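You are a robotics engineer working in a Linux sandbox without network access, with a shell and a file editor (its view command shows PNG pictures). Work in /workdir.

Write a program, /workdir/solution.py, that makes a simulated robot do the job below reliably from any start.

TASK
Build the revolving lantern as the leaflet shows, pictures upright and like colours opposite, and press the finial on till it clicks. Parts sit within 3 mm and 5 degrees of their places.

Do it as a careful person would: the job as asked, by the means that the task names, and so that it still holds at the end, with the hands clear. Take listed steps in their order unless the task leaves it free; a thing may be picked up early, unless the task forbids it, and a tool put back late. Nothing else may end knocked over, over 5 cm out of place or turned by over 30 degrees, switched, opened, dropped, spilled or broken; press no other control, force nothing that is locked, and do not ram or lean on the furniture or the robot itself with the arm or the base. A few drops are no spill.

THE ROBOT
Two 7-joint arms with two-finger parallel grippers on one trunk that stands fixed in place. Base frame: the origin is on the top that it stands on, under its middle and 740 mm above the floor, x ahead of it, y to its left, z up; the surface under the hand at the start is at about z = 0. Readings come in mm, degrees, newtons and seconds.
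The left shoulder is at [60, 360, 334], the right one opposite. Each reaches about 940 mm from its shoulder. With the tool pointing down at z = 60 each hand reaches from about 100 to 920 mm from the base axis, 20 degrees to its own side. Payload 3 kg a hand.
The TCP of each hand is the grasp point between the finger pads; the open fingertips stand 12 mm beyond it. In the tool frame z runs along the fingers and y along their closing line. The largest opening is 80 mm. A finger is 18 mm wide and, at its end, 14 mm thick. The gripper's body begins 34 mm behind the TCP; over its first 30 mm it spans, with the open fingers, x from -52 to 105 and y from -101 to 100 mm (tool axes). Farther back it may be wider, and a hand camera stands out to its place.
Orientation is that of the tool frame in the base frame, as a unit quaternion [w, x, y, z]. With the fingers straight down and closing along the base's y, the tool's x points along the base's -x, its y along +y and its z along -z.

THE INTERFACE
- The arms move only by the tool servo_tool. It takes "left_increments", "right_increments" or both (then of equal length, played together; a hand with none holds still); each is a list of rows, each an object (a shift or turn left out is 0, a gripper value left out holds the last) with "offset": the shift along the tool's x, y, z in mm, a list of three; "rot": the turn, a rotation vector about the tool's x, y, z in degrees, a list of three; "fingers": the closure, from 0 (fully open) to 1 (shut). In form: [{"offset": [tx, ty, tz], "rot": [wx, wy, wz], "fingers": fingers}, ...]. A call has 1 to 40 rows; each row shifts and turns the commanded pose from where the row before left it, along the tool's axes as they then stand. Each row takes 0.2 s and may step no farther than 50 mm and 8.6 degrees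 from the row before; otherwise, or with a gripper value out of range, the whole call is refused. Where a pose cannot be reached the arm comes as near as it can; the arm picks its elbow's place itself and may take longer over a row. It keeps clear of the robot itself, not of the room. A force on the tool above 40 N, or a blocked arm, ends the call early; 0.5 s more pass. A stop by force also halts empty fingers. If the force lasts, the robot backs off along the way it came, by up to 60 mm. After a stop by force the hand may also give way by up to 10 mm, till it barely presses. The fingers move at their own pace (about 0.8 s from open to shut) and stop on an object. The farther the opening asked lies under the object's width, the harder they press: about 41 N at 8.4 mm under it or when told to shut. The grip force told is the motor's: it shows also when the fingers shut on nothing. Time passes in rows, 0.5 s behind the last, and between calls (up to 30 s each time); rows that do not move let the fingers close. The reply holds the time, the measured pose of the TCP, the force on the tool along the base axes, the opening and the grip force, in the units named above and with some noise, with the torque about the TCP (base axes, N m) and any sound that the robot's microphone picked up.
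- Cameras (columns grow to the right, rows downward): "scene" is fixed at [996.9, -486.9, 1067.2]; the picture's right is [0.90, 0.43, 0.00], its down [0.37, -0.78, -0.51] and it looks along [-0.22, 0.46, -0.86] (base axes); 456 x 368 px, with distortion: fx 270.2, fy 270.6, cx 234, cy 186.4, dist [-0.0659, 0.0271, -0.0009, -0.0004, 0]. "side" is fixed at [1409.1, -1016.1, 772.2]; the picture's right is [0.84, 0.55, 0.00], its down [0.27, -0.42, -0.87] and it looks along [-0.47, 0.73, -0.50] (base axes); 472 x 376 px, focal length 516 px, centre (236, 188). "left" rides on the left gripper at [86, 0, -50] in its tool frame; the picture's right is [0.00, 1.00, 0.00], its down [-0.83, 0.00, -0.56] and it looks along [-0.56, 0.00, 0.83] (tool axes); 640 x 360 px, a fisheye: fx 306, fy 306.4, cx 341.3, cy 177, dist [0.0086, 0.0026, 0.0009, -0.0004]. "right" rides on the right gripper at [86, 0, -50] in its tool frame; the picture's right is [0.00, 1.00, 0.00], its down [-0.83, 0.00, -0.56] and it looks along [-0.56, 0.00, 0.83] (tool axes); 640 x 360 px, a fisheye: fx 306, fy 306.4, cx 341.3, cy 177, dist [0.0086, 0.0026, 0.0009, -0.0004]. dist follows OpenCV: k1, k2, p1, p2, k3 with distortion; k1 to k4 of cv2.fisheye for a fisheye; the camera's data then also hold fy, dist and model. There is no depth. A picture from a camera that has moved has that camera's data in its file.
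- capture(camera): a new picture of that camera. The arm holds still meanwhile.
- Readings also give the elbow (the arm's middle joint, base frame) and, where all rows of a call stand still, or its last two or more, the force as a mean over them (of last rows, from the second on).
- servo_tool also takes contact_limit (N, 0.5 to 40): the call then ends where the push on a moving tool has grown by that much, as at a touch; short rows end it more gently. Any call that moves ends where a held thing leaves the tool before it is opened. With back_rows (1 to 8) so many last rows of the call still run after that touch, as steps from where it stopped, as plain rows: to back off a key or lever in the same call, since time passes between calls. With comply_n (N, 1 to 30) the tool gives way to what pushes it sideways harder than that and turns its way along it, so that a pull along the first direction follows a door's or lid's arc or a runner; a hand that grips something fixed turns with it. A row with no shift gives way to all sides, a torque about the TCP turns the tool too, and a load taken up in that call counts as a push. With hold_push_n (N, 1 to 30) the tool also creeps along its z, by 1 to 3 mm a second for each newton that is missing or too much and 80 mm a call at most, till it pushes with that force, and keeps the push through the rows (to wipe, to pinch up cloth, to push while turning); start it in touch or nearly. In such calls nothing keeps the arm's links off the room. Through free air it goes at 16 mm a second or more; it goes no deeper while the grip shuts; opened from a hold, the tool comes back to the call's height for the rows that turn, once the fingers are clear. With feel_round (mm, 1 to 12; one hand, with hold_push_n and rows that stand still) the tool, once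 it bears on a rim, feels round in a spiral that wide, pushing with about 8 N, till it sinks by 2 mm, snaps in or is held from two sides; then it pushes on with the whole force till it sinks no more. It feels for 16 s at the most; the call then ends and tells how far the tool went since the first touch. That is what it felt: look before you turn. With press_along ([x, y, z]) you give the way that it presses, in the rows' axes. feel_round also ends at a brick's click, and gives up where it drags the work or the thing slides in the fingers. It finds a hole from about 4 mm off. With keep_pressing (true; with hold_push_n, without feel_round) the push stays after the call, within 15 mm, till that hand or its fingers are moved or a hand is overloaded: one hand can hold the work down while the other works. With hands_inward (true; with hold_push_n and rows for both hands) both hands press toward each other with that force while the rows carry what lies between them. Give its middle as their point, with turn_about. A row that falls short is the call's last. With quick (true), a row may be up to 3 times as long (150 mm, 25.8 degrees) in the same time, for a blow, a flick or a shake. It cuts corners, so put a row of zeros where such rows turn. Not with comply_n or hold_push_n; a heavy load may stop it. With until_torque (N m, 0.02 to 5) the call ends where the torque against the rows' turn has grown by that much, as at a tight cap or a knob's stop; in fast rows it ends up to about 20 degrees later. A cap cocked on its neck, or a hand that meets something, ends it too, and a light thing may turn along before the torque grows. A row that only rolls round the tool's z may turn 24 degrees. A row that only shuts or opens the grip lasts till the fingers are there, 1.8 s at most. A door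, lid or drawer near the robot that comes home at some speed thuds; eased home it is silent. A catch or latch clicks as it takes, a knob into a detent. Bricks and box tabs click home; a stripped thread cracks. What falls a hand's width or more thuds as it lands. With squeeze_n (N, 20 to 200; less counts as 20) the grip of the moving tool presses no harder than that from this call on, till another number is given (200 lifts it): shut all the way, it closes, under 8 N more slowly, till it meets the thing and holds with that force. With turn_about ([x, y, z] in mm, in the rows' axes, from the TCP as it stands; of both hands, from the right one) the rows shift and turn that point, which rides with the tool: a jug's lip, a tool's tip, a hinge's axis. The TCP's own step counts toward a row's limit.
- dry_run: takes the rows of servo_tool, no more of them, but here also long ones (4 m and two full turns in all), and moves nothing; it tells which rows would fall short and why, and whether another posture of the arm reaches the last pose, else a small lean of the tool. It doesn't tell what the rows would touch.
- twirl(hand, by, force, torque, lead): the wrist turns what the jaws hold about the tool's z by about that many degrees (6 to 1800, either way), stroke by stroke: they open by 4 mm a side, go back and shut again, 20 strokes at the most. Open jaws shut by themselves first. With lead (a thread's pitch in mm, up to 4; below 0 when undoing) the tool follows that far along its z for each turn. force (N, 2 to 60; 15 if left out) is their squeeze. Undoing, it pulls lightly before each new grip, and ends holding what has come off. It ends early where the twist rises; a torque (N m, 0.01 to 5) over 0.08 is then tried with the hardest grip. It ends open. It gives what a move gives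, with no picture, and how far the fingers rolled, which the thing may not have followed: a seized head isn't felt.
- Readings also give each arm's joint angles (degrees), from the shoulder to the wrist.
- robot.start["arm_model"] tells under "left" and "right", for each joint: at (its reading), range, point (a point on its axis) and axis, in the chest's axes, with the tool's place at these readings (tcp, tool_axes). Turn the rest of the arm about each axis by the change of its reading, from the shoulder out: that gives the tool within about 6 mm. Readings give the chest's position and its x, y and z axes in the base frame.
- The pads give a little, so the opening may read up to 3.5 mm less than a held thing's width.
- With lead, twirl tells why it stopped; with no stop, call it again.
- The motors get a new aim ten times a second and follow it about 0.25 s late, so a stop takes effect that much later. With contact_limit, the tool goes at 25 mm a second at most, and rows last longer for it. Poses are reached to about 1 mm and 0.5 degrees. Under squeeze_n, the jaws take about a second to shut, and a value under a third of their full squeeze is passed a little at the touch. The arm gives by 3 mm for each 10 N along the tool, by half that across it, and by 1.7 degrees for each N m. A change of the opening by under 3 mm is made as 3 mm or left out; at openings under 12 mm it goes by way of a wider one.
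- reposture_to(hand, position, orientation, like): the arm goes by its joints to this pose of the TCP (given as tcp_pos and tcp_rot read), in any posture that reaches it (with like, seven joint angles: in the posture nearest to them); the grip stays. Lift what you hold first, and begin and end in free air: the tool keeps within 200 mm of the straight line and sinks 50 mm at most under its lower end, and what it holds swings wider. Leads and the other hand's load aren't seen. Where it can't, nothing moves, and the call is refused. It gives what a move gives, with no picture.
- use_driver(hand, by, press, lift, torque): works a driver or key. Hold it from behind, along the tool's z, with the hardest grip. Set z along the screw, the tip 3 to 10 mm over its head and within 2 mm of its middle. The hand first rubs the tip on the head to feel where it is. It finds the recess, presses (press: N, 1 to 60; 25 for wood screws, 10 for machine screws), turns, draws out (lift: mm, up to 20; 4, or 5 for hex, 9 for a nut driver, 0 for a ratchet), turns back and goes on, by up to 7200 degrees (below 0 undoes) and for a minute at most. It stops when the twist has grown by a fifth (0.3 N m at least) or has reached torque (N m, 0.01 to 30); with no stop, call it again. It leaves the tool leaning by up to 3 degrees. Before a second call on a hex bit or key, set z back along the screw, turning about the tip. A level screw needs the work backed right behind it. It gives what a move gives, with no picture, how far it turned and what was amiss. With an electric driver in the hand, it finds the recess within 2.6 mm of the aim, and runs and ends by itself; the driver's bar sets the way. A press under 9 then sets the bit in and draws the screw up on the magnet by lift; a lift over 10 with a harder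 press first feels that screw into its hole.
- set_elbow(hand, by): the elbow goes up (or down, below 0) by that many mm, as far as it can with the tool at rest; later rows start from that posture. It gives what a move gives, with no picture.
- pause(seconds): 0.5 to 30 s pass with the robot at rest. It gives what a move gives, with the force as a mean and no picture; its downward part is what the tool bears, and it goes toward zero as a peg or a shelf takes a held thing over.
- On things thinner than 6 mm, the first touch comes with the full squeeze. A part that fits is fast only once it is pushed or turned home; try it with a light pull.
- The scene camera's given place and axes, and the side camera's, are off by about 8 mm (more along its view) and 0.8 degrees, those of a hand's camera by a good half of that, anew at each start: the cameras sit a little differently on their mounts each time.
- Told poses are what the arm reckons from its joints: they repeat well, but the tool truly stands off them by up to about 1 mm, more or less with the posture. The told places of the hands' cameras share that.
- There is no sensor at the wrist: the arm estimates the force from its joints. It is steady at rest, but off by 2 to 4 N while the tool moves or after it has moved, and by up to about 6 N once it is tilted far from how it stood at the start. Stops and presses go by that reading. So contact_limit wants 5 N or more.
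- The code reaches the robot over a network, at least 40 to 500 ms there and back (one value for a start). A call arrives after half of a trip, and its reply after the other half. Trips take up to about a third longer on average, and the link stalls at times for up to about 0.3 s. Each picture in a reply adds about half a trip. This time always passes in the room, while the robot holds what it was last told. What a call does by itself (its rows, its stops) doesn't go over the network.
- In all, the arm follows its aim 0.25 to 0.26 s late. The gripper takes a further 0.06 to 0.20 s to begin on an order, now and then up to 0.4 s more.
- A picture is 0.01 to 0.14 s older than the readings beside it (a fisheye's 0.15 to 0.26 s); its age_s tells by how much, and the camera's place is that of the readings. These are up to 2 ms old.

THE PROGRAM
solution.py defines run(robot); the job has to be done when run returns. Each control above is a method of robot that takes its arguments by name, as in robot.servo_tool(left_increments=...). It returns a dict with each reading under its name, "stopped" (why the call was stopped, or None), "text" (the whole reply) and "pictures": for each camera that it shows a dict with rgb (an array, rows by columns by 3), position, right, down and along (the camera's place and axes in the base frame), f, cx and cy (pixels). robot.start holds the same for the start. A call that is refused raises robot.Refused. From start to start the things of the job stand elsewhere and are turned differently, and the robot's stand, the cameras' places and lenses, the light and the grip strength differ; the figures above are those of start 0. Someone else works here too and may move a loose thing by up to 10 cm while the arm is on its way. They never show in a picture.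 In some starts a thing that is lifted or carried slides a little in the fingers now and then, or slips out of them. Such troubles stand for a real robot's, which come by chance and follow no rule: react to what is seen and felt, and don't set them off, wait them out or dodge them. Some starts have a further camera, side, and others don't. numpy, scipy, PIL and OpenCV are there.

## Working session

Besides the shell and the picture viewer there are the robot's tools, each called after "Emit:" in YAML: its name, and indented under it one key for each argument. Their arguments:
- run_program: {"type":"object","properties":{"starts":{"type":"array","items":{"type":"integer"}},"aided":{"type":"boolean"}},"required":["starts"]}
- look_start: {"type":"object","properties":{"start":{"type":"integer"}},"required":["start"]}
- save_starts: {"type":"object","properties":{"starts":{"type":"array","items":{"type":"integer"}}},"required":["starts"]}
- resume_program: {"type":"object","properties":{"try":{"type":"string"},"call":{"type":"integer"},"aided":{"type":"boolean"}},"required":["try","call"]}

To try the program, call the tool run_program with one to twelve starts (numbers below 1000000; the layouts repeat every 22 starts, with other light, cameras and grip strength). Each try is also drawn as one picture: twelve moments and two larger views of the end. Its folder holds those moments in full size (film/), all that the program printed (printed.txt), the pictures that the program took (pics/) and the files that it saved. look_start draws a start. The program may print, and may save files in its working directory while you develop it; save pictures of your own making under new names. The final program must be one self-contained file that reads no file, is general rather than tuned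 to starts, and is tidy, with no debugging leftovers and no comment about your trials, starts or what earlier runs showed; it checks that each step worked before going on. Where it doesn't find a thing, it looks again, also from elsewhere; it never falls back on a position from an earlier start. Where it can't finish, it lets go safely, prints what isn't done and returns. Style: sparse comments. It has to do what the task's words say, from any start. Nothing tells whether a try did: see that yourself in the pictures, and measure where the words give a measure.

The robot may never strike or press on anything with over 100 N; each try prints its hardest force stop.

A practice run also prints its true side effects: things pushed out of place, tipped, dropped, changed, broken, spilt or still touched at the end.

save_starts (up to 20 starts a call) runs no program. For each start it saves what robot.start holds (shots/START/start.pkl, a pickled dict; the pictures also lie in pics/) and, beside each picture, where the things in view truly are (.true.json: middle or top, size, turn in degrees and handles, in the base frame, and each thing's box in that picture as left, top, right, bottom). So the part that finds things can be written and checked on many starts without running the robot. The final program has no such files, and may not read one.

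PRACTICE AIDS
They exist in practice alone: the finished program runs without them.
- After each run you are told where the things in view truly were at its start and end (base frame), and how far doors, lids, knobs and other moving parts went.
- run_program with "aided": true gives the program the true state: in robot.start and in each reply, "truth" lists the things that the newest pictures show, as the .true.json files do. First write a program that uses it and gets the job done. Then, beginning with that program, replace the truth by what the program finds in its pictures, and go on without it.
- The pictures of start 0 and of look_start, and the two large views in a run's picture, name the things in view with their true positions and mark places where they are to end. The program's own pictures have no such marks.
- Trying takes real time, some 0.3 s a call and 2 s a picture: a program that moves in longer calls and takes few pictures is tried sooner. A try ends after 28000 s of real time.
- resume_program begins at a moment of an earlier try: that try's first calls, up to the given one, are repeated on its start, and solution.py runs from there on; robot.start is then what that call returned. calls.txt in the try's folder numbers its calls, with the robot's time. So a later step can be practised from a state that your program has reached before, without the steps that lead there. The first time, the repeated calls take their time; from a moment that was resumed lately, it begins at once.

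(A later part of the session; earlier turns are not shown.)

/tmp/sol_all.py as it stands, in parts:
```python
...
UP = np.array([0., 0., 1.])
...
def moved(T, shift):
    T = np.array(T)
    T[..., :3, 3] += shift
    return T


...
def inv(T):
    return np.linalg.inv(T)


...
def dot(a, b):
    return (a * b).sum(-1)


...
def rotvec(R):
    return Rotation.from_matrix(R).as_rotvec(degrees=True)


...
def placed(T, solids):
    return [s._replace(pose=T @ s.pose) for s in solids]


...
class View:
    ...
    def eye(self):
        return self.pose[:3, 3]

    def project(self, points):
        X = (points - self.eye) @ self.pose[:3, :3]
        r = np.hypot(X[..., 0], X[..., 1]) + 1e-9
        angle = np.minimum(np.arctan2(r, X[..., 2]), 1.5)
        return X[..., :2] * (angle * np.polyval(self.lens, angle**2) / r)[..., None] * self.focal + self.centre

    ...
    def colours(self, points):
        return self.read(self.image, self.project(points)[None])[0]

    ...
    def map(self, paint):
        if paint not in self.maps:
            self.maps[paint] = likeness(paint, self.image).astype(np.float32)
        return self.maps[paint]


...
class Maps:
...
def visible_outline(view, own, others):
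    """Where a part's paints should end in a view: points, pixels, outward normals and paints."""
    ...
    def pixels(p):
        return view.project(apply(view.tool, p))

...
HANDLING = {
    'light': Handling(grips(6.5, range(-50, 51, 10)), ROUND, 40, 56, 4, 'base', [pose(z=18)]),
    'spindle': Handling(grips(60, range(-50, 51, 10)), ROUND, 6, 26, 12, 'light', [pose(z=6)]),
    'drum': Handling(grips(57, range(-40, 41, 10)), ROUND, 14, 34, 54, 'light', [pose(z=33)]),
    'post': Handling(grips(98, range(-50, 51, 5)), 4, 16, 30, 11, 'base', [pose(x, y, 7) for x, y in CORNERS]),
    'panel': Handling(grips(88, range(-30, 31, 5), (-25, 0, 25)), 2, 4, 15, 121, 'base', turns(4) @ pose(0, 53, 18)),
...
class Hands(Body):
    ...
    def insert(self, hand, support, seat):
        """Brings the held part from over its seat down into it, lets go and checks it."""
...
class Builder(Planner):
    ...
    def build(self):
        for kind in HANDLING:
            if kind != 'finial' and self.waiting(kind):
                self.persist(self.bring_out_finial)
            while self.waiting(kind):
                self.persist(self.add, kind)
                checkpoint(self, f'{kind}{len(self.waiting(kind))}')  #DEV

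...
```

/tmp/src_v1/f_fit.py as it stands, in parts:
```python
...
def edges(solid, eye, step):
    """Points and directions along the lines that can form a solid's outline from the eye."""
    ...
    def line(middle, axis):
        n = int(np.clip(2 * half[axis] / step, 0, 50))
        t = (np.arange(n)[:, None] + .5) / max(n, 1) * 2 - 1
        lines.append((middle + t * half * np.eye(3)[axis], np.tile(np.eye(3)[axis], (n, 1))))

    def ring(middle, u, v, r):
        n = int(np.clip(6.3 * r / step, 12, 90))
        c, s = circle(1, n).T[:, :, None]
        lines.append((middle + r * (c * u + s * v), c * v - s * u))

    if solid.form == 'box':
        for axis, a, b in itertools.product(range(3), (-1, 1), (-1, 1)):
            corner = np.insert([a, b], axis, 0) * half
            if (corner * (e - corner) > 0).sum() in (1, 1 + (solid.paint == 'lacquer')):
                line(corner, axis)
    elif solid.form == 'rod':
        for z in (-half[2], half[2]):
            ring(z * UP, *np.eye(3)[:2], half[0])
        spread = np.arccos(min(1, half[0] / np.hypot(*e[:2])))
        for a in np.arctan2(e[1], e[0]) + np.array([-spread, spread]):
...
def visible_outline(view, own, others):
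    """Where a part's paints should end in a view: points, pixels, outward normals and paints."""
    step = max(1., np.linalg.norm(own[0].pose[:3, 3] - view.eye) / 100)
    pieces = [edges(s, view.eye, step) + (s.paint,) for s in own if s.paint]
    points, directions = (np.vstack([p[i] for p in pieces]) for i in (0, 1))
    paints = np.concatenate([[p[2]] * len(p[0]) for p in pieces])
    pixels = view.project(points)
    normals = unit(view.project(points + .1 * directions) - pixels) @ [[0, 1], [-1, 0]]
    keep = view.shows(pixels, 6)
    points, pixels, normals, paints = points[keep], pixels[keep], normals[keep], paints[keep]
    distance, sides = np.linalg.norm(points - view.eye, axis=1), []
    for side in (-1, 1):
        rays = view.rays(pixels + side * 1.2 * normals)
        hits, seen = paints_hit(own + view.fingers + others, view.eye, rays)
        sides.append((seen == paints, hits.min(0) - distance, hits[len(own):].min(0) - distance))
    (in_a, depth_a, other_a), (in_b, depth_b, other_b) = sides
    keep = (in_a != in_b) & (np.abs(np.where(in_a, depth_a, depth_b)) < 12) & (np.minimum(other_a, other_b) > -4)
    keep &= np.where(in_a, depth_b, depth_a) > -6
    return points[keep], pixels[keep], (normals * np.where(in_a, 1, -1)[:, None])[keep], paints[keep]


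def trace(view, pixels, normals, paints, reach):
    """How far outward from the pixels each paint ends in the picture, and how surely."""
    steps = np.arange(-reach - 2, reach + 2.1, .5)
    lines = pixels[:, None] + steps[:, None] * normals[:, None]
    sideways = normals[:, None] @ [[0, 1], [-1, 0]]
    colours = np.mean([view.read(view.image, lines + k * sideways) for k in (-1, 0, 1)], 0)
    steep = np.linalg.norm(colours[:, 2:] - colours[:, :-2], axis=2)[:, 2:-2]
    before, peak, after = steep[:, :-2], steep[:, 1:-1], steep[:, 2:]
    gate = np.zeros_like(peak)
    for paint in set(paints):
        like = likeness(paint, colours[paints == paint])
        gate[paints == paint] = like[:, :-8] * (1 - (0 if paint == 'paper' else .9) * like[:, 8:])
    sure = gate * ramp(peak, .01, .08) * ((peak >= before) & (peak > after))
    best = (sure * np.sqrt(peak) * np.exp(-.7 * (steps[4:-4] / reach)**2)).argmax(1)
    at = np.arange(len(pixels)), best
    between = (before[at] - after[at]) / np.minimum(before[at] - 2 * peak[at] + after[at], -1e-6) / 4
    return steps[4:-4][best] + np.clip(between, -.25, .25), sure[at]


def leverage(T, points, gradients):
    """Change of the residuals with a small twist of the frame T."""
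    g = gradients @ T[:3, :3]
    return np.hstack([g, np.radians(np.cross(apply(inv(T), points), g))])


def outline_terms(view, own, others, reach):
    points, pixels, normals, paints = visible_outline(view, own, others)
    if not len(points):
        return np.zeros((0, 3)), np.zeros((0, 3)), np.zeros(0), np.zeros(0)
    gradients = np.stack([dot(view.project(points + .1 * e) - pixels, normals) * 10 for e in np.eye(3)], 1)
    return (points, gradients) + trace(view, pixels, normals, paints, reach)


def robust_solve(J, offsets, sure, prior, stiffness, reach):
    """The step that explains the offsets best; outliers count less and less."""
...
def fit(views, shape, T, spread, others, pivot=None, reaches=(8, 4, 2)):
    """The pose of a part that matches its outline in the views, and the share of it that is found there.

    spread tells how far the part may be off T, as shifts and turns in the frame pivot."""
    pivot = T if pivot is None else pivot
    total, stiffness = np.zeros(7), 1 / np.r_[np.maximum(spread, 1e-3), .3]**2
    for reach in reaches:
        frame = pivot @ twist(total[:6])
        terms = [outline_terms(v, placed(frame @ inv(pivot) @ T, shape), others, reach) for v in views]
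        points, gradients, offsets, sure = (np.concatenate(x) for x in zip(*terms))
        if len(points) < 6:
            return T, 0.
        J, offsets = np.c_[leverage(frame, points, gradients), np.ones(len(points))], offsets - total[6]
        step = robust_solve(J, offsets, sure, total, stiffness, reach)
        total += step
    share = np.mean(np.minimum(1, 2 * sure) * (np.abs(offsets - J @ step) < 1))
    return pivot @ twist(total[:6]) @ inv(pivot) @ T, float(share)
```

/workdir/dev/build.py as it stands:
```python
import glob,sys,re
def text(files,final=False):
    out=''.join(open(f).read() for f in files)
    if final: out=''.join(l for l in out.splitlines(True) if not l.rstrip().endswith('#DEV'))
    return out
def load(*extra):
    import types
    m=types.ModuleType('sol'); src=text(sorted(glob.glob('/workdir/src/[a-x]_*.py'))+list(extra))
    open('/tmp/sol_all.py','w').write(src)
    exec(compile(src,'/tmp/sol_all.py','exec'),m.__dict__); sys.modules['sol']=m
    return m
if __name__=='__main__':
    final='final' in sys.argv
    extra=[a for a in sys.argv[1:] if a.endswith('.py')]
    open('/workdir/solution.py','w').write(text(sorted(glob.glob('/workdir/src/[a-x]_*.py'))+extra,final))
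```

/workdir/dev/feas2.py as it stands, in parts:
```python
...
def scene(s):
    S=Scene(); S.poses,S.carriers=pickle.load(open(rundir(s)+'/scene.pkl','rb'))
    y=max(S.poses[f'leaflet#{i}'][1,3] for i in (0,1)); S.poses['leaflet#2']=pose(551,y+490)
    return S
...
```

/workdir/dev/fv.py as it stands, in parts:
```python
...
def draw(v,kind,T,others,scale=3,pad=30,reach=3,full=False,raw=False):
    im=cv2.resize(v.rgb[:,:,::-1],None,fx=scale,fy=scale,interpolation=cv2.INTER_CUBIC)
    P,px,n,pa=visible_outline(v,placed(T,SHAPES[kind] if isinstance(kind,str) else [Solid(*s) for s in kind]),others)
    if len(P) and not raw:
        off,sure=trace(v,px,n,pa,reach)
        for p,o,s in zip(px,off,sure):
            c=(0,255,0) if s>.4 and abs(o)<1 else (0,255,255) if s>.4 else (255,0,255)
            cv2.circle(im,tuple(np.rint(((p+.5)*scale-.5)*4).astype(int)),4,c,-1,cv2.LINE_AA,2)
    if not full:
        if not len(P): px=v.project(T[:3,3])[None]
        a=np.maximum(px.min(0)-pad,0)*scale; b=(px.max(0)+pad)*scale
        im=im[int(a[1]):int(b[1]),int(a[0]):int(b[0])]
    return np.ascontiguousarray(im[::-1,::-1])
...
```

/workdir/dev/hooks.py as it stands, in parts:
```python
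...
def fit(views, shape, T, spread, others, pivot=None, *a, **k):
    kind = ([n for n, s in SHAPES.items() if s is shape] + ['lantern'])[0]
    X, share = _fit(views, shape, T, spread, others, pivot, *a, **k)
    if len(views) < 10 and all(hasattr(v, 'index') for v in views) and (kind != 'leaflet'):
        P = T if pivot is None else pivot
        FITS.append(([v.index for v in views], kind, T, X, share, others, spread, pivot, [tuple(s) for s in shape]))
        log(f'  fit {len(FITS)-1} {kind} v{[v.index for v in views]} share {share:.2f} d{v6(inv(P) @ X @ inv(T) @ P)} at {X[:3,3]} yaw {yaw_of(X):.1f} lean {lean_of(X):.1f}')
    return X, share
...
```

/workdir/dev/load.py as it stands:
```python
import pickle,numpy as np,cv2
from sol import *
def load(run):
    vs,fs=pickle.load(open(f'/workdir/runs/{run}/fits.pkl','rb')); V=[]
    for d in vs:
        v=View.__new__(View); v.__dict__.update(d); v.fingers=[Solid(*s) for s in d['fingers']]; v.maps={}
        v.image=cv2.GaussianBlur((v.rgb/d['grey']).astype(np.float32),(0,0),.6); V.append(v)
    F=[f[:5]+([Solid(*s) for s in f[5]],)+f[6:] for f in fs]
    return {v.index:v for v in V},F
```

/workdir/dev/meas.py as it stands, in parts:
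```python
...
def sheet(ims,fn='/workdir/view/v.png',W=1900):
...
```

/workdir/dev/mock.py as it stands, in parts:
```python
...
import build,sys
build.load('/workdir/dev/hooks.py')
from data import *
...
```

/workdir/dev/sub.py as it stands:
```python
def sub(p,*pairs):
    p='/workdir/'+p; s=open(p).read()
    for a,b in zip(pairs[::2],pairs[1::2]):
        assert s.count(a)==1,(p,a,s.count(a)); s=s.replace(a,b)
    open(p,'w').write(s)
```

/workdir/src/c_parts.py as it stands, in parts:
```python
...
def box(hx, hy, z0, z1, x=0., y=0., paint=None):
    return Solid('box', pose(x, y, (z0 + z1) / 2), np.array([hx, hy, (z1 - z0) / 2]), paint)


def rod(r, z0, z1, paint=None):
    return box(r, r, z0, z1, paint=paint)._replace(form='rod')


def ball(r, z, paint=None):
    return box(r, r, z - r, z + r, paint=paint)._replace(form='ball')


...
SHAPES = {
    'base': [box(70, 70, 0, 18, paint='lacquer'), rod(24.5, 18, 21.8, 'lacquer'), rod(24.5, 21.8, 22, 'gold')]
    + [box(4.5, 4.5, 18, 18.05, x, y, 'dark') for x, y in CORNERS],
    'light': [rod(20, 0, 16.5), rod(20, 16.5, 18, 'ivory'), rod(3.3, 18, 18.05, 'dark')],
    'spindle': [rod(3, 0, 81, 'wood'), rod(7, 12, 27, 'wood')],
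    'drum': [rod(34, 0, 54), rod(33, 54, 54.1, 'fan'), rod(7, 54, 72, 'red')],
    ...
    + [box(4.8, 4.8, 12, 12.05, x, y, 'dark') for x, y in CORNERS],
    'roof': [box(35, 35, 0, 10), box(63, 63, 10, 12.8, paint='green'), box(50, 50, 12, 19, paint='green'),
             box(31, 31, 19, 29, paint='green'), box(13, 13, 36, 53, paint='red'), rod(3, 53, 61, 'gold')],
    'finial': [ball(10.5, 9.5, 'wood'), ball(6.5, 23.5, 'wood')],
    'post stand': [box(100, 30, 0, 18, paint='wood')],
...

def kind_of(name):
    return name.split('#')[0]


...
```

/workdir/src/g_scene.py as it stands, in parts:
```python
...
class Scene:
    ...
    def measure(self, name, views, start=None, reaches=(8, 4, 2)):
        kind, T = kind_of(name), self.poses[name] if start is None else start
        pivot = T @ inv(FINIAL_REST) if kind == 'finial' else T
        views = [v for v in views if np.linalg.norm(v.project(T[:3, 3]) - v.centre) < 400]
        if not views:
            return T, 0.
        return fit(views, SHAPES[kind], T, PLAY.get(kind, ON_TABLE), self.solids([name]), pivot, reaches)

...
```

View /workdir/view/v.png

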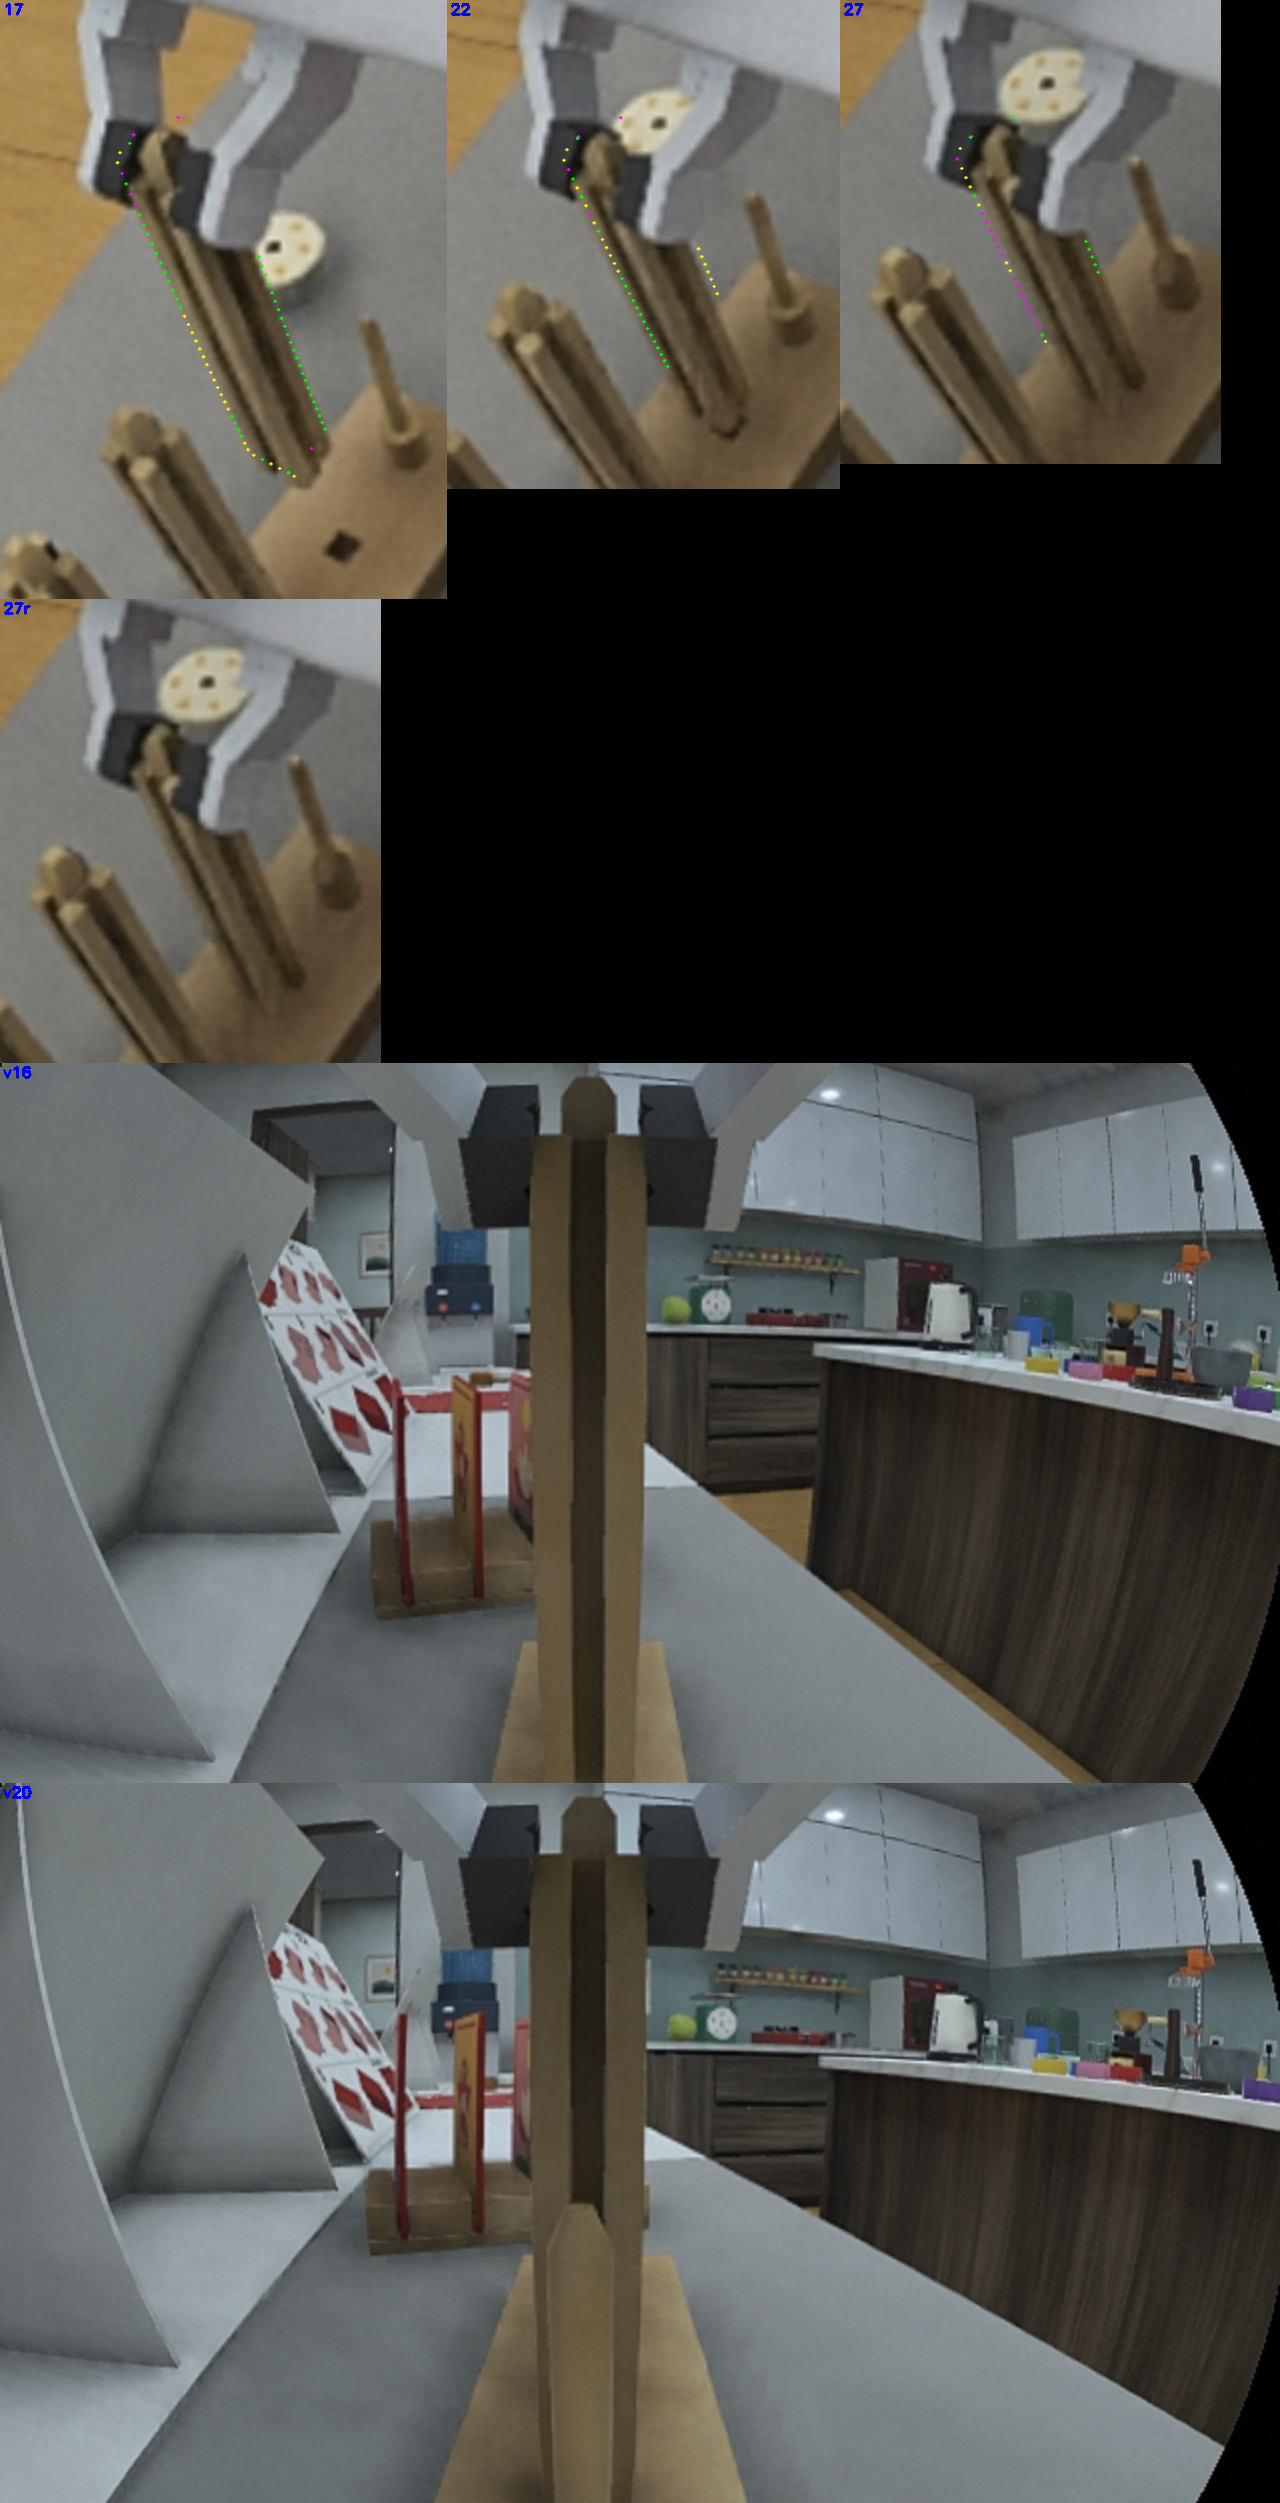

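```bash
cd /workdir && sed -n 230,281p runs/018_start13/log.txt | grep -v "pause\|^  view" | cut -c1-150
```

```text
DRAG post stand post#0 right [36.  2.  0.] 0.44 0.0 0.77
  [139 247.2] repos l  p[ 598.5 -110.7  190. ] F[0.9 0.4 1.6] M[ 0.22  0.02 -0.01] g34.0  
  [140 248.9] repos l  p[667.9 189.7 363.9] F[0.3 0.7 0.9] M[-0.05 -0.17 -0.07] g34.0  
  [141 251.6] repos l  p[521.4 469.  440.4] F[1.1 1.2 1.2] M[-0.09  0.26  0.11] g34.0  
  [142 253.2] servo r  p[ 734.  -237.   204.6] F[ 0.4  1.1 -1.3] M[ 0.15 -0.01  0.  ] g29.9  
  [143 255.0] repos r  p[716.9  85.2 179.7] F[ 1.8  1.8 -0.1] M[0.05 0.13 0.13] g29.9  
  fit 71 post stand v[41] share 0.99 d[-0.97  0.28 -0.   -0.    0.   -0.17] at [713.63 124.22  -0.  ] yaw 93.7 lean 0.0
  fit 72 post v[41] share 0.74 d[ 0.   -0.01 -0.    0.17  0.08 -0.11] at [716.21  84.31   7.  ] yaw 93.6 lean 0.2
  [146 258.4] servo r  p[717.2  84.5 148. ] F[0.9 0.2 0.7] M[-0.03  0.1   0.2 ] g29.9  
  [147 260.5] servo r {'contact_limit': 8} p[716.4  84.6 120.8] F[1.4 0.7 0.5] M[ 0.02 -0.06  0.08] g29.9  
  [148 261.9] servo r  p[716.   84.7 120.5] F[1.8 0.6 0.9] M[ 0.06 -0.04  0.09] g16.0  
  [149 264.8] servo r {'contact_limit': 10} p[752.4  86.  120.6] F[-0.4  2.2 -1.4] M[-0.01 -0.1   0.01] g16.0  
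  [150 266.2] servo r  p[752.3  86.2 120.6] F[-0.2  2.1 -1.4] M[-0.01 -0.08  0.  ] g29.9  
  [151 268.3] servo r  p[752.5  85.6 179.6] F[ 1.2  2.6 -0.9] M[0.03 0.14 0.16] g29.9  
  fit 73 post stand v[42] share 0.03 d[ 0.01 -0.41 -0.    0.   -0.   -0.06] at [750.44 125.56   0.1 ] yaw 93.6 lean 0.0
TROUBLE the post stand is not where it was
  [154 271.4] servo r  p[752.2  86.3 180.2] F[ 1.4  2.4 -1. ] M[0.05 0.15 0.13] g42.2  
  [155 273.7] servo r  p[752.6  85.8 231. ] F[-0.5  1.7 -2.3] M[ 0.19  0.01 -0.07] g42.2  
  [158 279.4] repos r  p[ 520.4 -469.6  440.3] F[-0.1  0.  -1.1] M[ 0.05  0.07 -0.04] g42.2  
  [159 282.5] repos l  p[790.1 110.6 340.7] F[1.2 0.2 1.1] M[-0.19  0.19  0.01] g34.0  
  [162 288.2] repos l  p[720.1 159.9 379.8] F[ 1.4 -0.2  0.9] M[0.01 0.08 0.07] g34.0  
  fit 74 post stand v[43, 44, 45] share 0.83 d[ 1.84 -0.5  -0.   -0.    0.    1.53] at [740.04 125.44  -0.  ] yaw 106.5 lean 0.0
  fit 75 post stand v[43, 44, 45] share 0.58 d[ 3.58 -1.73 -0.    0.    0.    1.45] at [729.29 161.62  -0.  ] yaw -73.5 lean 0.0
PLANS [('post#0', 'l', 0, 0.94), ('post#1', 'l', 3, 0.79), ('post#2', 'l', 1, 0.5), ('post#3', 'r', 2, 0.0)]
DRAG post stand post#0 left [35. 10.  0.] 0.542 0.004 0.91
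  [165 298.2] servo l  p[720.1 159.9 379.9] F[ 1.4 -0.2  1. ] M[0.03 0.07 0.08] g30.3  
  [166 299.9] repos l  p[751.8  87.  177.3] F[0.5 1.  0.8] M[-0.13  0.21  0.07] g30.3  
  fit 76 post stand v[46] share 0.99 d[-1.59 -0.29 -0.    0.   -0.   -0.01] at [740.76 123.99  -0.  ] yaw 106.5 lean 0.0
  fit 77 post v[46] share 0.40 d[ 0.02 -0.01 -0.    0.19  0.54 -0.02] at [752.13  85.66   7.  ] yaw 106.5 lean 0.6
  [169 303.3] servo l  p[752.6  86.8 145.4] F[ 0.2 -0.1  1.5] M[0.01 0.09 0.04] g30.3  
  [170 305.4] servo l {'contact_limit': 8} p[751.4  87.3 117.2] F[0.2 0.  1.9] M[0.   0.08 0.32] g30.3  
  [171 306.8] servo l  p[751.4  87.4 117.4] F[-0.2  0.   1.9] M[-0.01  0.    0.31] g16.0  
  [172 309.7] servo l {'contact_limit': 10} p[786.2  97.5 117.5] F[-2.1  1.2  2.8] M[-0.48  0.05  0.12] g16.0  
  [173 310.9] servo l  p[785.9  97.4 115.9] F[-0.2  0.8  1.5] M[-0.34  0.02  0.11] g29.9  
  [174 312.8] servo l  p[785.9  97.1 177.2] F[-0.1  2.1 -0.1] M[-0.2   0.09 -0.01] g29.9  
  fit 78 post stand v[47] share 0.72 d[ 0.06 10.17 -0.   -0.   -0.   11.95] at [765.79 131.25   0.1 ] yaw 118.5 lean 0.0
  fit 79 post v[47] share 0.28 d[-0.03  0.03 -0.    0.39 -0.65 -0.53] at [784.84  96.05   7.1 ] yaw 117.9 lean 0.8
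PLANS [('post#0', 'l', 2, 0.92), ('post#1', 'l', 1, 0.95), ('post#2', 'l', 3, 0.87), ('post#3', 'l', 0, 0.6)]
```

```bash
cd /workdir/dev && cat > t9.py <<'E'
import build,sys
build.load()
from load import *
from meas import sheet
V,F=load('018_start5'); ims=[]
g=HANDLING['finial'].grips
for i,box_ in ((143,(250,0,340,110)),(142,(255,50,335,130)),(144,(105,30,165,110)),(145,(105,80,165,140)),(143,(215,160,345,280))):
    im=V[i].rgb[::-1,::-1,::-1][box_[1]:box_[3],box_[0]:box_[2]]
    ims.append(np.clip(cv2.resize(im,None,fx=5,fy=5,interpolation=cv2.INTER_CUBIC)*1.5,0,255).astype(np.uint8))
sheet(ims,W=1600)
E
python t9.py; python - <<'E'
import json,glob
d=json.load(open(sorted(glob.glob('/workdir/shots/5/pics/*scene.true.json'))[0]))
for t in (d if isinstance(d,list) else d.get('things',d)):
    s=json.dumps(t)
    if 'finial' in s or 'roof' in s: print(s[:400])
E
```

```text
{"name": "lantern roof", "centre": [821.0, -245.0, 31.0], "size": [126.0, 126.0, 62.0], "yaw": 123.0, "tilt": 0, "foot_top_z": [0.0, 62.0], "box": [212, 224, 244, 254]}
{"name": "finial", "centre": [854.0, -28.0, 9.0], "size": [21.0, 21.0, 30.0], "yaw": -72.0, "tilt": 109, "foot_top_z": [-6.0, 24.0], "box": [256, 200, 260, 207]}
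```

View /workdir/view/v.png

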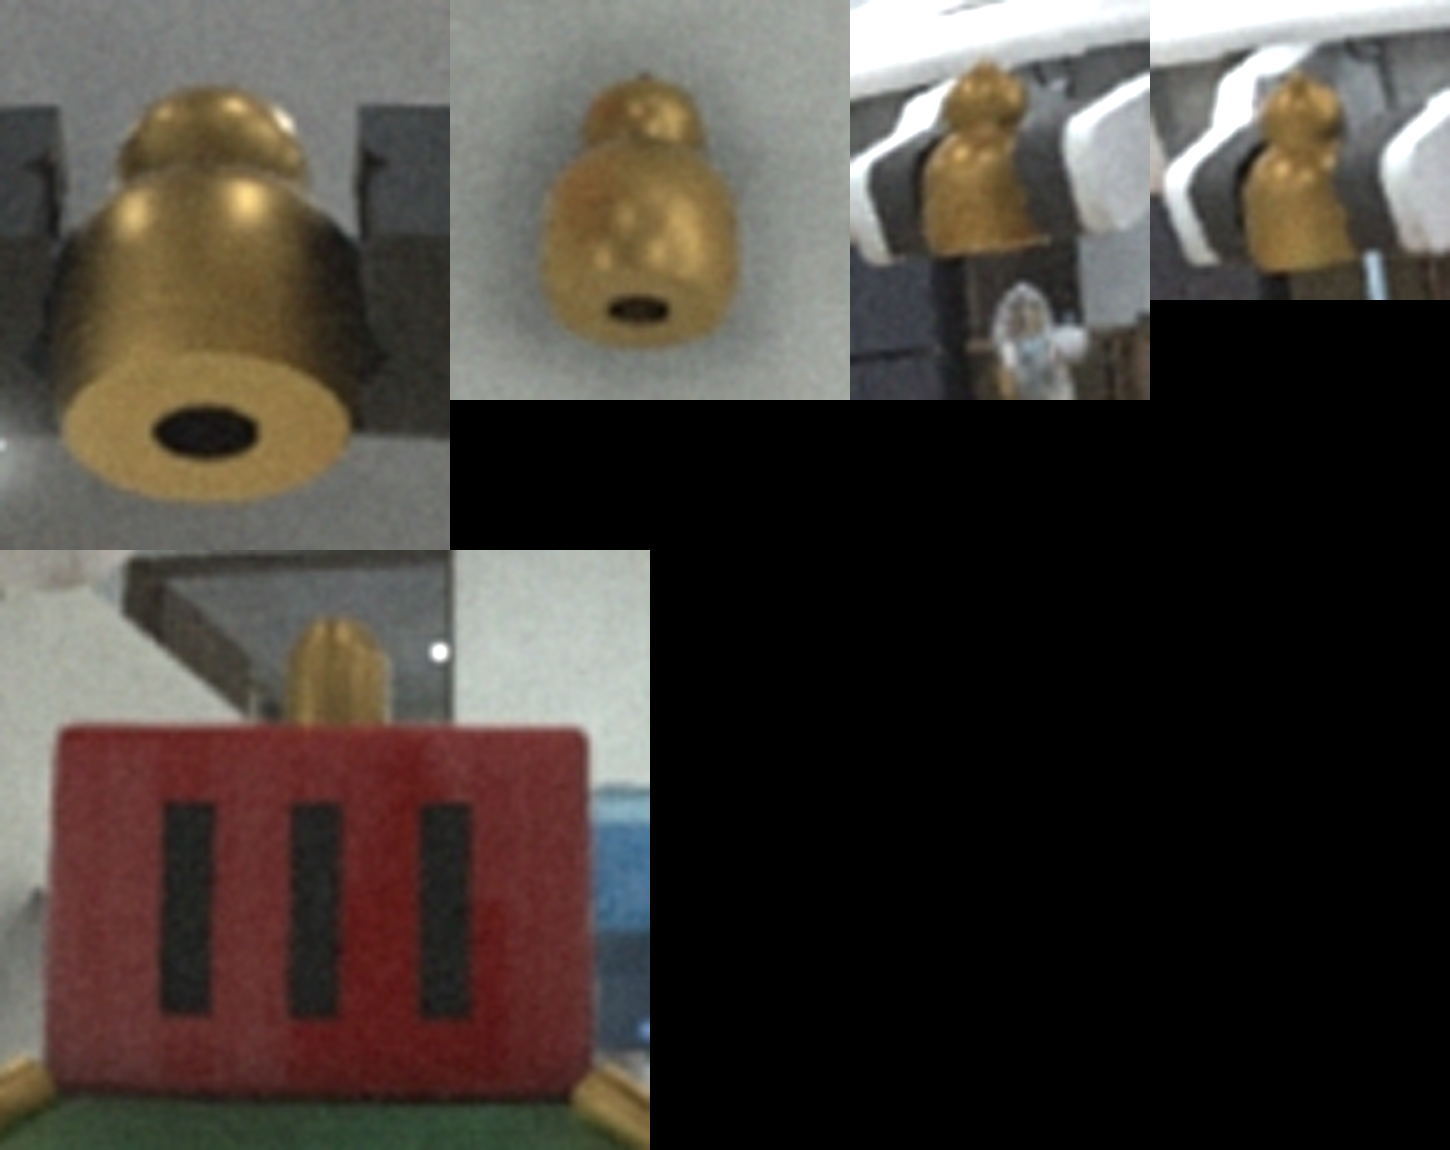

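```bash
cd /workdir && python - <<'E'
import sys; sys.path.insert(0,'dev')
from sub import sub
sub('src/c_parts.py',
"""box(63, 63, 10, 12.8, paint='green'), box(50, 50, 12, 19, paint='green'),
             box(31, 31, 19, 29, paint='green'), box(13, 13, 36, 53, paint='red'), rod(3, 53, 61, 'gold')],
    'finial': [ball(10.5, 9.5, 'wood'), ball(6.5, 23.5, 'wood')],""",
"""box(63, 63, 10, 12.8, paint='green'), box(50, 50, 12, 19, paint='vague'),
             box(31, 31, 19, 29, paint='vague'), box(13, 13, 35, 53, paint='red'), rod(2.9, 53, 61, 'gold')],
    'finial': [ball(10, 10.05, 'wood'), ball(6.5, 23.3, 'wood'), rod(9.4, 0, 3, 'wood'), rod(10.3, 3, 11, 'wood')],""",
"""

def kind_of(name):""",
"""# Flat marks that are looked for as well.
MARKS = {'panel': [mark for y in (-2, 2) for s in (-1, 1) for mark in (
             box(0, 0, 5.2, 103.8, 40.7 * s, y, 'line'), box(40.7, 0, *[54.5 + 49.3 * s] * 2, 0, y, 'line'))],
         'finial': [rod(3.3, -.05, 0, 'dark')]}
LOOKS = {kind: shape + MARKS.get(kind, []) for kind, shape in SHAPES.items()}


def kind_of(name):""")
sub('src/f_fit.py',
"""    if solid.form == 'box':
        for axis""","""    if solid.paint == 'line':
        line(np.zeros(3), half.argmax())
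    elif solid.form == 'box':
        for axis""",
"for s in own if s.paint]","for s in own if s.paint not in (None, 'vague')]",
"""        sides.append((seen == paints, hits.min(0) - distance, hits[len(own):].min(0) - distance))
    (in_a, depth_a, other_a), (in_b, depth_b, other_b) = sides
    keep = (in_a != in_b) & (np.abs(np.where(in_a, depth_a, depth_b)) < 12) & (np.minimum(other_a, other_b) > -4)
    keep &= np.where(in_a, depth_b, depth_a) > -6
""","""        sides.append((seen, hits.min(0) - distance, hits[len(own):].min(0) - distance))
    seen, depths, other_depths = np.array([s[0] for s in sides]), *np.array([s[1:] for s in sides]).swapaxes(0, 1)
    in_a, in_b = seen == paints
    inner, outer = np.where(in_a, depths, depths[::-1])
    keep = (in_a != in_b) & (np.abs(inner) < 12) & (outer > -6) & (seen != 'vague').all(0)
    keep |= (paints == 'line') & (np.abs(depths) < 3).all(0) & (np.abs(np.minimum(depths, 9).sum(0)) < 1)
    keep &= other_depths.min(0) > -4
""",
"""    before, peak, after = steep""","""    green = colours[paints == 'line', :, 1]
    steep[paints == 'line'] = np.maximum(np.minimum(green[:, :-6], green[:, 6:]) - green[:, 3:-3], 0)
    before, peak, after = steep""",
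"""    gate = np.zeros_like(peak)
    for paint in set(paints):""","""    gate = np.ones_like(peak)
    for paint in set(paints) - {'line'}:""",
'''"""How far outward from the pixels each paint ends in the picture, and how surely."""''',
'''"""How far outward from the pixels each paint ends, or a dark line runs, in the picture, and how surely."""''',
"""        return np.zeros((0, 3)), np.zeros((0, 3)), np.zeros(0), np.zeros(0)
    gradients = np.stack([dot(view.project(points + .1 * e) - pixels, normals) * 10 for e in np.eye(3)], 1)
    return (points, gradients) + trace(view, pixels, normals, paints, reach)
""","""        return points, points, *np.zeros((3, 0))
    gradients = np.stack([dot(view.project(points + .1 * e) - pixels, normals) * 10 for e in np.eye(3)], 1)
    offsets, sure = trace(view, pixels, normals, paints, reach)
    # From close by, the shapes are less exact than the pixels.
    grain = np.maximum(1, .4 * np.linalg.norm(gradients, axis=1))
    return points, gradients / grain[:, None], offsets / grain, sure, paints != 'line'
""",
"""    total, stiffness = np.zeros(7), 1 / np.r_[np.maximum(spread, 1e-3), .3]**2
""","""    # Beside the pose, each view has a width by which the paints spill over their edges.
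    total, stiffness = np.zeros(6 + len(views)), 1 / np.r_[np.maximum(spread, 1e-3), [.4] * len(views)]**2
""",
"""        points, gradients, offsets, sure = (np""","""        points, gradients, offsets, sure, spills = (np""",
"""        J, offsets = np.c_[leverage(frame, points, gradients), np.ones(len(points))], offsets - total[6]
        step = robust_solve(J, offsets, sure, total, stiffness, reach)
        total += step
    share = np.mean(np.minimum(1, 2 * sure) * (np.abs(offsets - J @ step) < 1))
""","""        counts = [len(t[0]) for t in terms]
        weights = np.minimum(1, 80 / np.repeat(counts, counts))
        J = np.c_[leverage(frame, points, gradients), np.repeat(np.eye(len(views)), counts, 0) * spills[:, None]]
        offsets = offsets - J[:, 6:] @ total[6:]
        step = robust_solve(J, offsets, sure * weights, total, stiffness, reach)
        total += step
    share = np.average(np.minimum(1, 2 * sure) * (np.abs(offsets - J @ step) < 1), weights=weights)
""")
sub('src/g_scene.py',"return fit(views, SHAPES[kind], T,","return fit(views, LOOKS[kind], T,")
sub('dev/hooks.py',"SHAPES.items() if s is shape] +","[*SHAPES.items(), *LOOKS.items()] if s is shape] +")
sub('dev/fv.py',"SHAPES[kind] if","LOOKS[kind] if")
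E
cat > dev/t10.py <<'E'
# slide recovery on logged sights
import build,sys,time
build.load()
from load import *
for run in sys.argv[1:]:
    V,F=load(run); print('##',run)
    for i,f in enumerate(F):
        if f[1] in('panel','post','spindle','drum','light','roof','frame','finial') and len(f[0])==2 and np.allclose(f[6],[.7,.4,.7,.3,.7,.3]) and i>=int(0):
            if f[1] not in ('panel','post'): continue
            vs=[V[k] for k in f[0]]; P=f[7]
            X,s=fit(vs,LOOKS[f[1]],f[2],[1.5,.6,1.5,.3,1.5,.3],f[5],P,(5,3,2))
            row=[]
            for z in (-12,-6,0,6,12):
                Y,t=fit(vs,LOOKS[f[1]],moved(f[2],z*UP),[3,.6,3,.3,4,.3],f[5],P,(8,4,3,2))
                row.append(f'{(Y-X)[2,3]:5.1f}/{t:.2f}')
            d=inv(P)@X@inv(f[2])@P
            print(i,f[1],f'z{f[2][2,3]:4.0f} old {f[4]:.2f} new {s:.2f} tip',(X-f[2])[:3,3].round(1),'rot',rotvec(d[:3,:3])[1].round(1),*row)
E
cd dev; python t10.py 018_start0 2>&1 | head -9; python t10.py 018_start5 | cut -c1-150
```

```text
## 018_start0
17 post z  67 old 0.70 new 0.68 tip [-0.4  1.6 -0.4] rot -0.1 -13.1/0.66  -4.2/0.72  -0.8/0.70   6.2/0.67  12.3/0.66
22 post z  27 old 0.65 new 0.64 tip [-0.6  0.6 -0.3] rot 0.3 -12.9/0.68  -3.9/0.75  -0.5/0.76   6.3/0.77  12.3/0.74
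27 post z  16 old 0.61 new 0.69 tip [-1.  -1.1 -0.4] rot 0.2 -13.7/0.58  -7.0/0.67  -0.8/0.58   6.3/0.65  12.2/0.64
32 post z  16 old 0.62 new 0.66 tip [-0.9 -0.2 -0.2] rot 0.3  -9.5/0.70  -5.1/0.66  -1.0/0.64   6.4/0.67  12.3/0.67
37 post z  16 old 0.67 new 0.72 tip [-0.8  0.1 -0.3] rot 0.0 -13.9/0.64  -4.9/0.71  -1.0/0.68   6.4/0.72  12.3/0.70
42 post z  16 old 0.63 new 0.68 tip [-0.9 -0.1 -0.3] rot 0.4 -13.5/0.63  -4.4/0.67  -0.7/0.63   6.5/0.71  11.7/0.64
47 post z  16 old 0.69 new 0.68 tip [-0.9 -0.5 -0.2] rot 0.4 -13.4/0.65  -6.6/0.66  -0.9/0.75   6.3/0.76  12.0/0.70
52 post z  16 old 0.76 new 0.77 tip [-1.  -0.8 -0.1] rot 0.5 -13.5/0.63  -3.9/0.75  -0.8/0.72   5.6/0.76  11.8/0.67
## 018_start5
79 post z  46 old 0.90 new 0.95 tip [ 1.5  0.4 -1.6] rot -0.3 -10.9/0.73  -0.3/0.93  -0.1/0.94  -0.0/0.95   0.2/0.94
84 post z  27 old 0.93 new 0.97 tip [ 2.   0.3 -1.4] rot -0.3 -11.0/0.75  -0.3/0.97  -0.1/0.98  -0.1/0.97   0.1/0.97
89 post z   7 old 0.91 new 0.95 tip [ 2.1  0.3 -1.7] rot -0.1 -10.8/0.90  -4.3/0.90  -0.1/0.95  -0.0/0.95   0.0/0.94
101 post z  46 old 0.83 new 0.83 tip [1.3 0.2 0.7] rot -0.0 -10.3/0.62  -5.8/0.62   0.0/0.83   0.1/0.82  11.7/0.68
106 post z  27 old 0.84 new 0.86 tip [1.8 0.4 0.3] rot -0.1 -10.2/0.65  -0.0/0.87   0.0/0.86   1.4/0.80  11.7/0.69
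111 post z   7 old 0.68 new 0.84 tip [1.9 0.3 0.4] rot 0.0 -10.2/0.72  -5.8/0.73   0.0/0.85   2.1/0.76  10.4/0.66
123 post z  47 old 0.86 new 0.88 tip [ 0.2  0.3 -0.7] rot 0.3  -0.4/0.88  -0.2/0.87  -0.1/0.87   0.1/0.88   1.9/0.83
128 post z  27 old 0.87 new 0.90 tip [ 0.4 -0.1 -0.8] rot 0.2  -0.5/0.90  -0.3/0.90  -0.1/0.91   0.3/0.90  11.8/0.68
133 post z   7 old 0.90 new 0.93 tip [-0.3 -0.  -0.7] rot -0.0 -10.2/0.91  -0.2/0.92  -0.1/0.93   0.1/0.92  10.3/0.71
145 post z  47 old 0.77 new 0.78 tip [ 0.2 -0.4 -0.8] rot -0.1  -9.4/0.62  -0.5/0.78  -0.3/0.79   0.2/0.76  12.4/0.65
150 post z  26 old 0.76 new 0.83 tip [ 0.4 -0.3 -0.8] rot 0.0 -10.3/0.62  -0.8/0.82  -0.4/0.84   1.7/0.73   7.4/0.63
155 post z   7 old 0.79 new 0.84 tip [ 0.3 -1.  -0.7] rot -0.4 -11.5/0.84  -6.7/0.84  -0.2/0.85   0.2/0.82  12.3/0.73
169 panel z 168 old 0.30 new 0.44 tip [-3.3  0.3 -0.8] rot 0.4 -11.6/0.82 -11.6/0.83   0.3/0.48   8.6/0.50  14.1/0.61
174 panel z 147 old 0.73 new 0.79 tip [-0.2  0.1  0. ] rot 0.3  -7.8/0.52  -0.1/0.80   0.0/0.79   0.1/0.80   0.2/0.79
179 panel z  17 old 0.30 new 0.74 tip [ 0.2  0.1 -0.4] rot 0.1  -6.6/0.74  -0.2/0.73   0.0/0.74   0.2/0.73   0.4/0.73
193 panel z 166 old 0.70 new 0.80 tip [0.1 1.4 0.1] rot 0.1  -7.5/0.59  -0.1/0.79  -0.0/0.79   0.1/0.79  15.8/0.66
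198 panel z 148 old 0.56 new 0.74 tip [-0.1  1.2 -0.1] rot 0.1  -7.3/0.57  -0.3/0.74  -0.0/0.73   0.1/0.73   6.3/0.57
203 panel z  18 old 0.08 new 0.50 tip [ 0.1 -0.9 -0.5] rot 0.0 -11.5/0.12  -1.3/0.45  -0.1/0.49   1.2/0.47  12.5/0.14
214 panel z 167 old 0.40 new 0.66 tip [ 0.8 -1.1  6.2] rot -0.5 -17.7/0.37   0.8/0.69   1.0/0.68   1.2/0.68   1.4/0.68
219 panel z 147 old 0.56 new 0.65 tip [-0.5  0.1 -2.4] rot 0.3  -0.6/0.64  -0.4/0.63  -0.2/0.64  -0.0/0.65   1.4/0.57
224 panel z  21 old 0.01 new 0.46 tip [-1.5  0.  -1.9] rot 1.0  -7.2/0.38  -2.5/0.48  -1.2/0.49   1.7/0.31   9.9/0.20
238 panel z 168 old 0.62 new 0.74 tip [ 0.2  1.1 -1. ] rot 0.1 -17.7/0.40  -0.1/0.74  -0.0/0.74   0.0/0.73   7.1/0.46
243 panel z 148 old 0.59 new 0.72 tip [ 0.4  0.6 -1. ] rot 0.0  -8.6/0.48  -0.1/0.74  -0.0/0.73   0.0/0.74   9.3/0.50
248 panel z  18 old 0.56 new 0.80 tip [ 0.   0.3 -2. ] rot -0.2  -0.7/0.86  -0.4/0.82  -0.2/0.80  -0.0/0.80   7.5/0.67
262 panel z 168 old 0.65 new 0.75 tip [0.3 0.7 0.1] rot 0.1  -7.3/0.51  -0.1/0.75  -0.0/0.76   0.1/0.76   0.2/0.76
267 panel z 147 old 0.60 new 0.71 tip [0.  0.5 0.1] rot -0.1 -10.6/0.44  -0.2/0.71  -0.0/0.72   0.1/0.72   0.2/0.71
272 panel z  18 old 0.68 new 0.81 tip [ 0.9  0.5 -0.5] rot -0.2  -7.6/0.67  -1.6/0.81  -0.2/0.81   1.4/0.80   8.7/0.58
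```

```bash
cd /workdir/dev && cat > t11.py <<'E'
import build,sys,time
build.load()
from load import *
from fv import draw
from meas import sheet
run=sys.argv[1]; V,F=load(run); ims=[]
for i in map(int,sys.argv[2:]):
    f=F[i]; vs=[V[k] for k in f[0]]; P=f[7]
    X,s=fit(vs,LOOKS[f[1]],f[2],[3,.6,3,.3,4,.3],f[5],P,(8,4,3,2))
    d=inv(P)@X@inv(f[2])@P; print(i,s,d[:3,3],rotvec(d[:3,:3]),(X-f[2])[:3,3],[len(visible_outline(v,placed(X,LOOKS[f[1]]),f[5])[0]) for v in vs])
    for v,sc in zip(vs,(2,5)): ims.append(draw(v,f[1],X,f[5],sc,pad=15))
sheet(ims,W=1600)
E
python t11.py 018_start0 17 22; python - <<'E'
E
```

```text
17 0.7012493585018401 [-0.22750301  0.63645302  1.91849402] [0.00317947 0.04968638 0.03072947] [-0.40662382  1.51853614 -1.19564621] [73, 68]
22 0.7577294062594978 [-0.70072183  0.69158048  1.94344878] [0.01072417 1.9444788  0.03203193] [-1.06616809 -1.80265136 -0.81839563] [59, 39]
```

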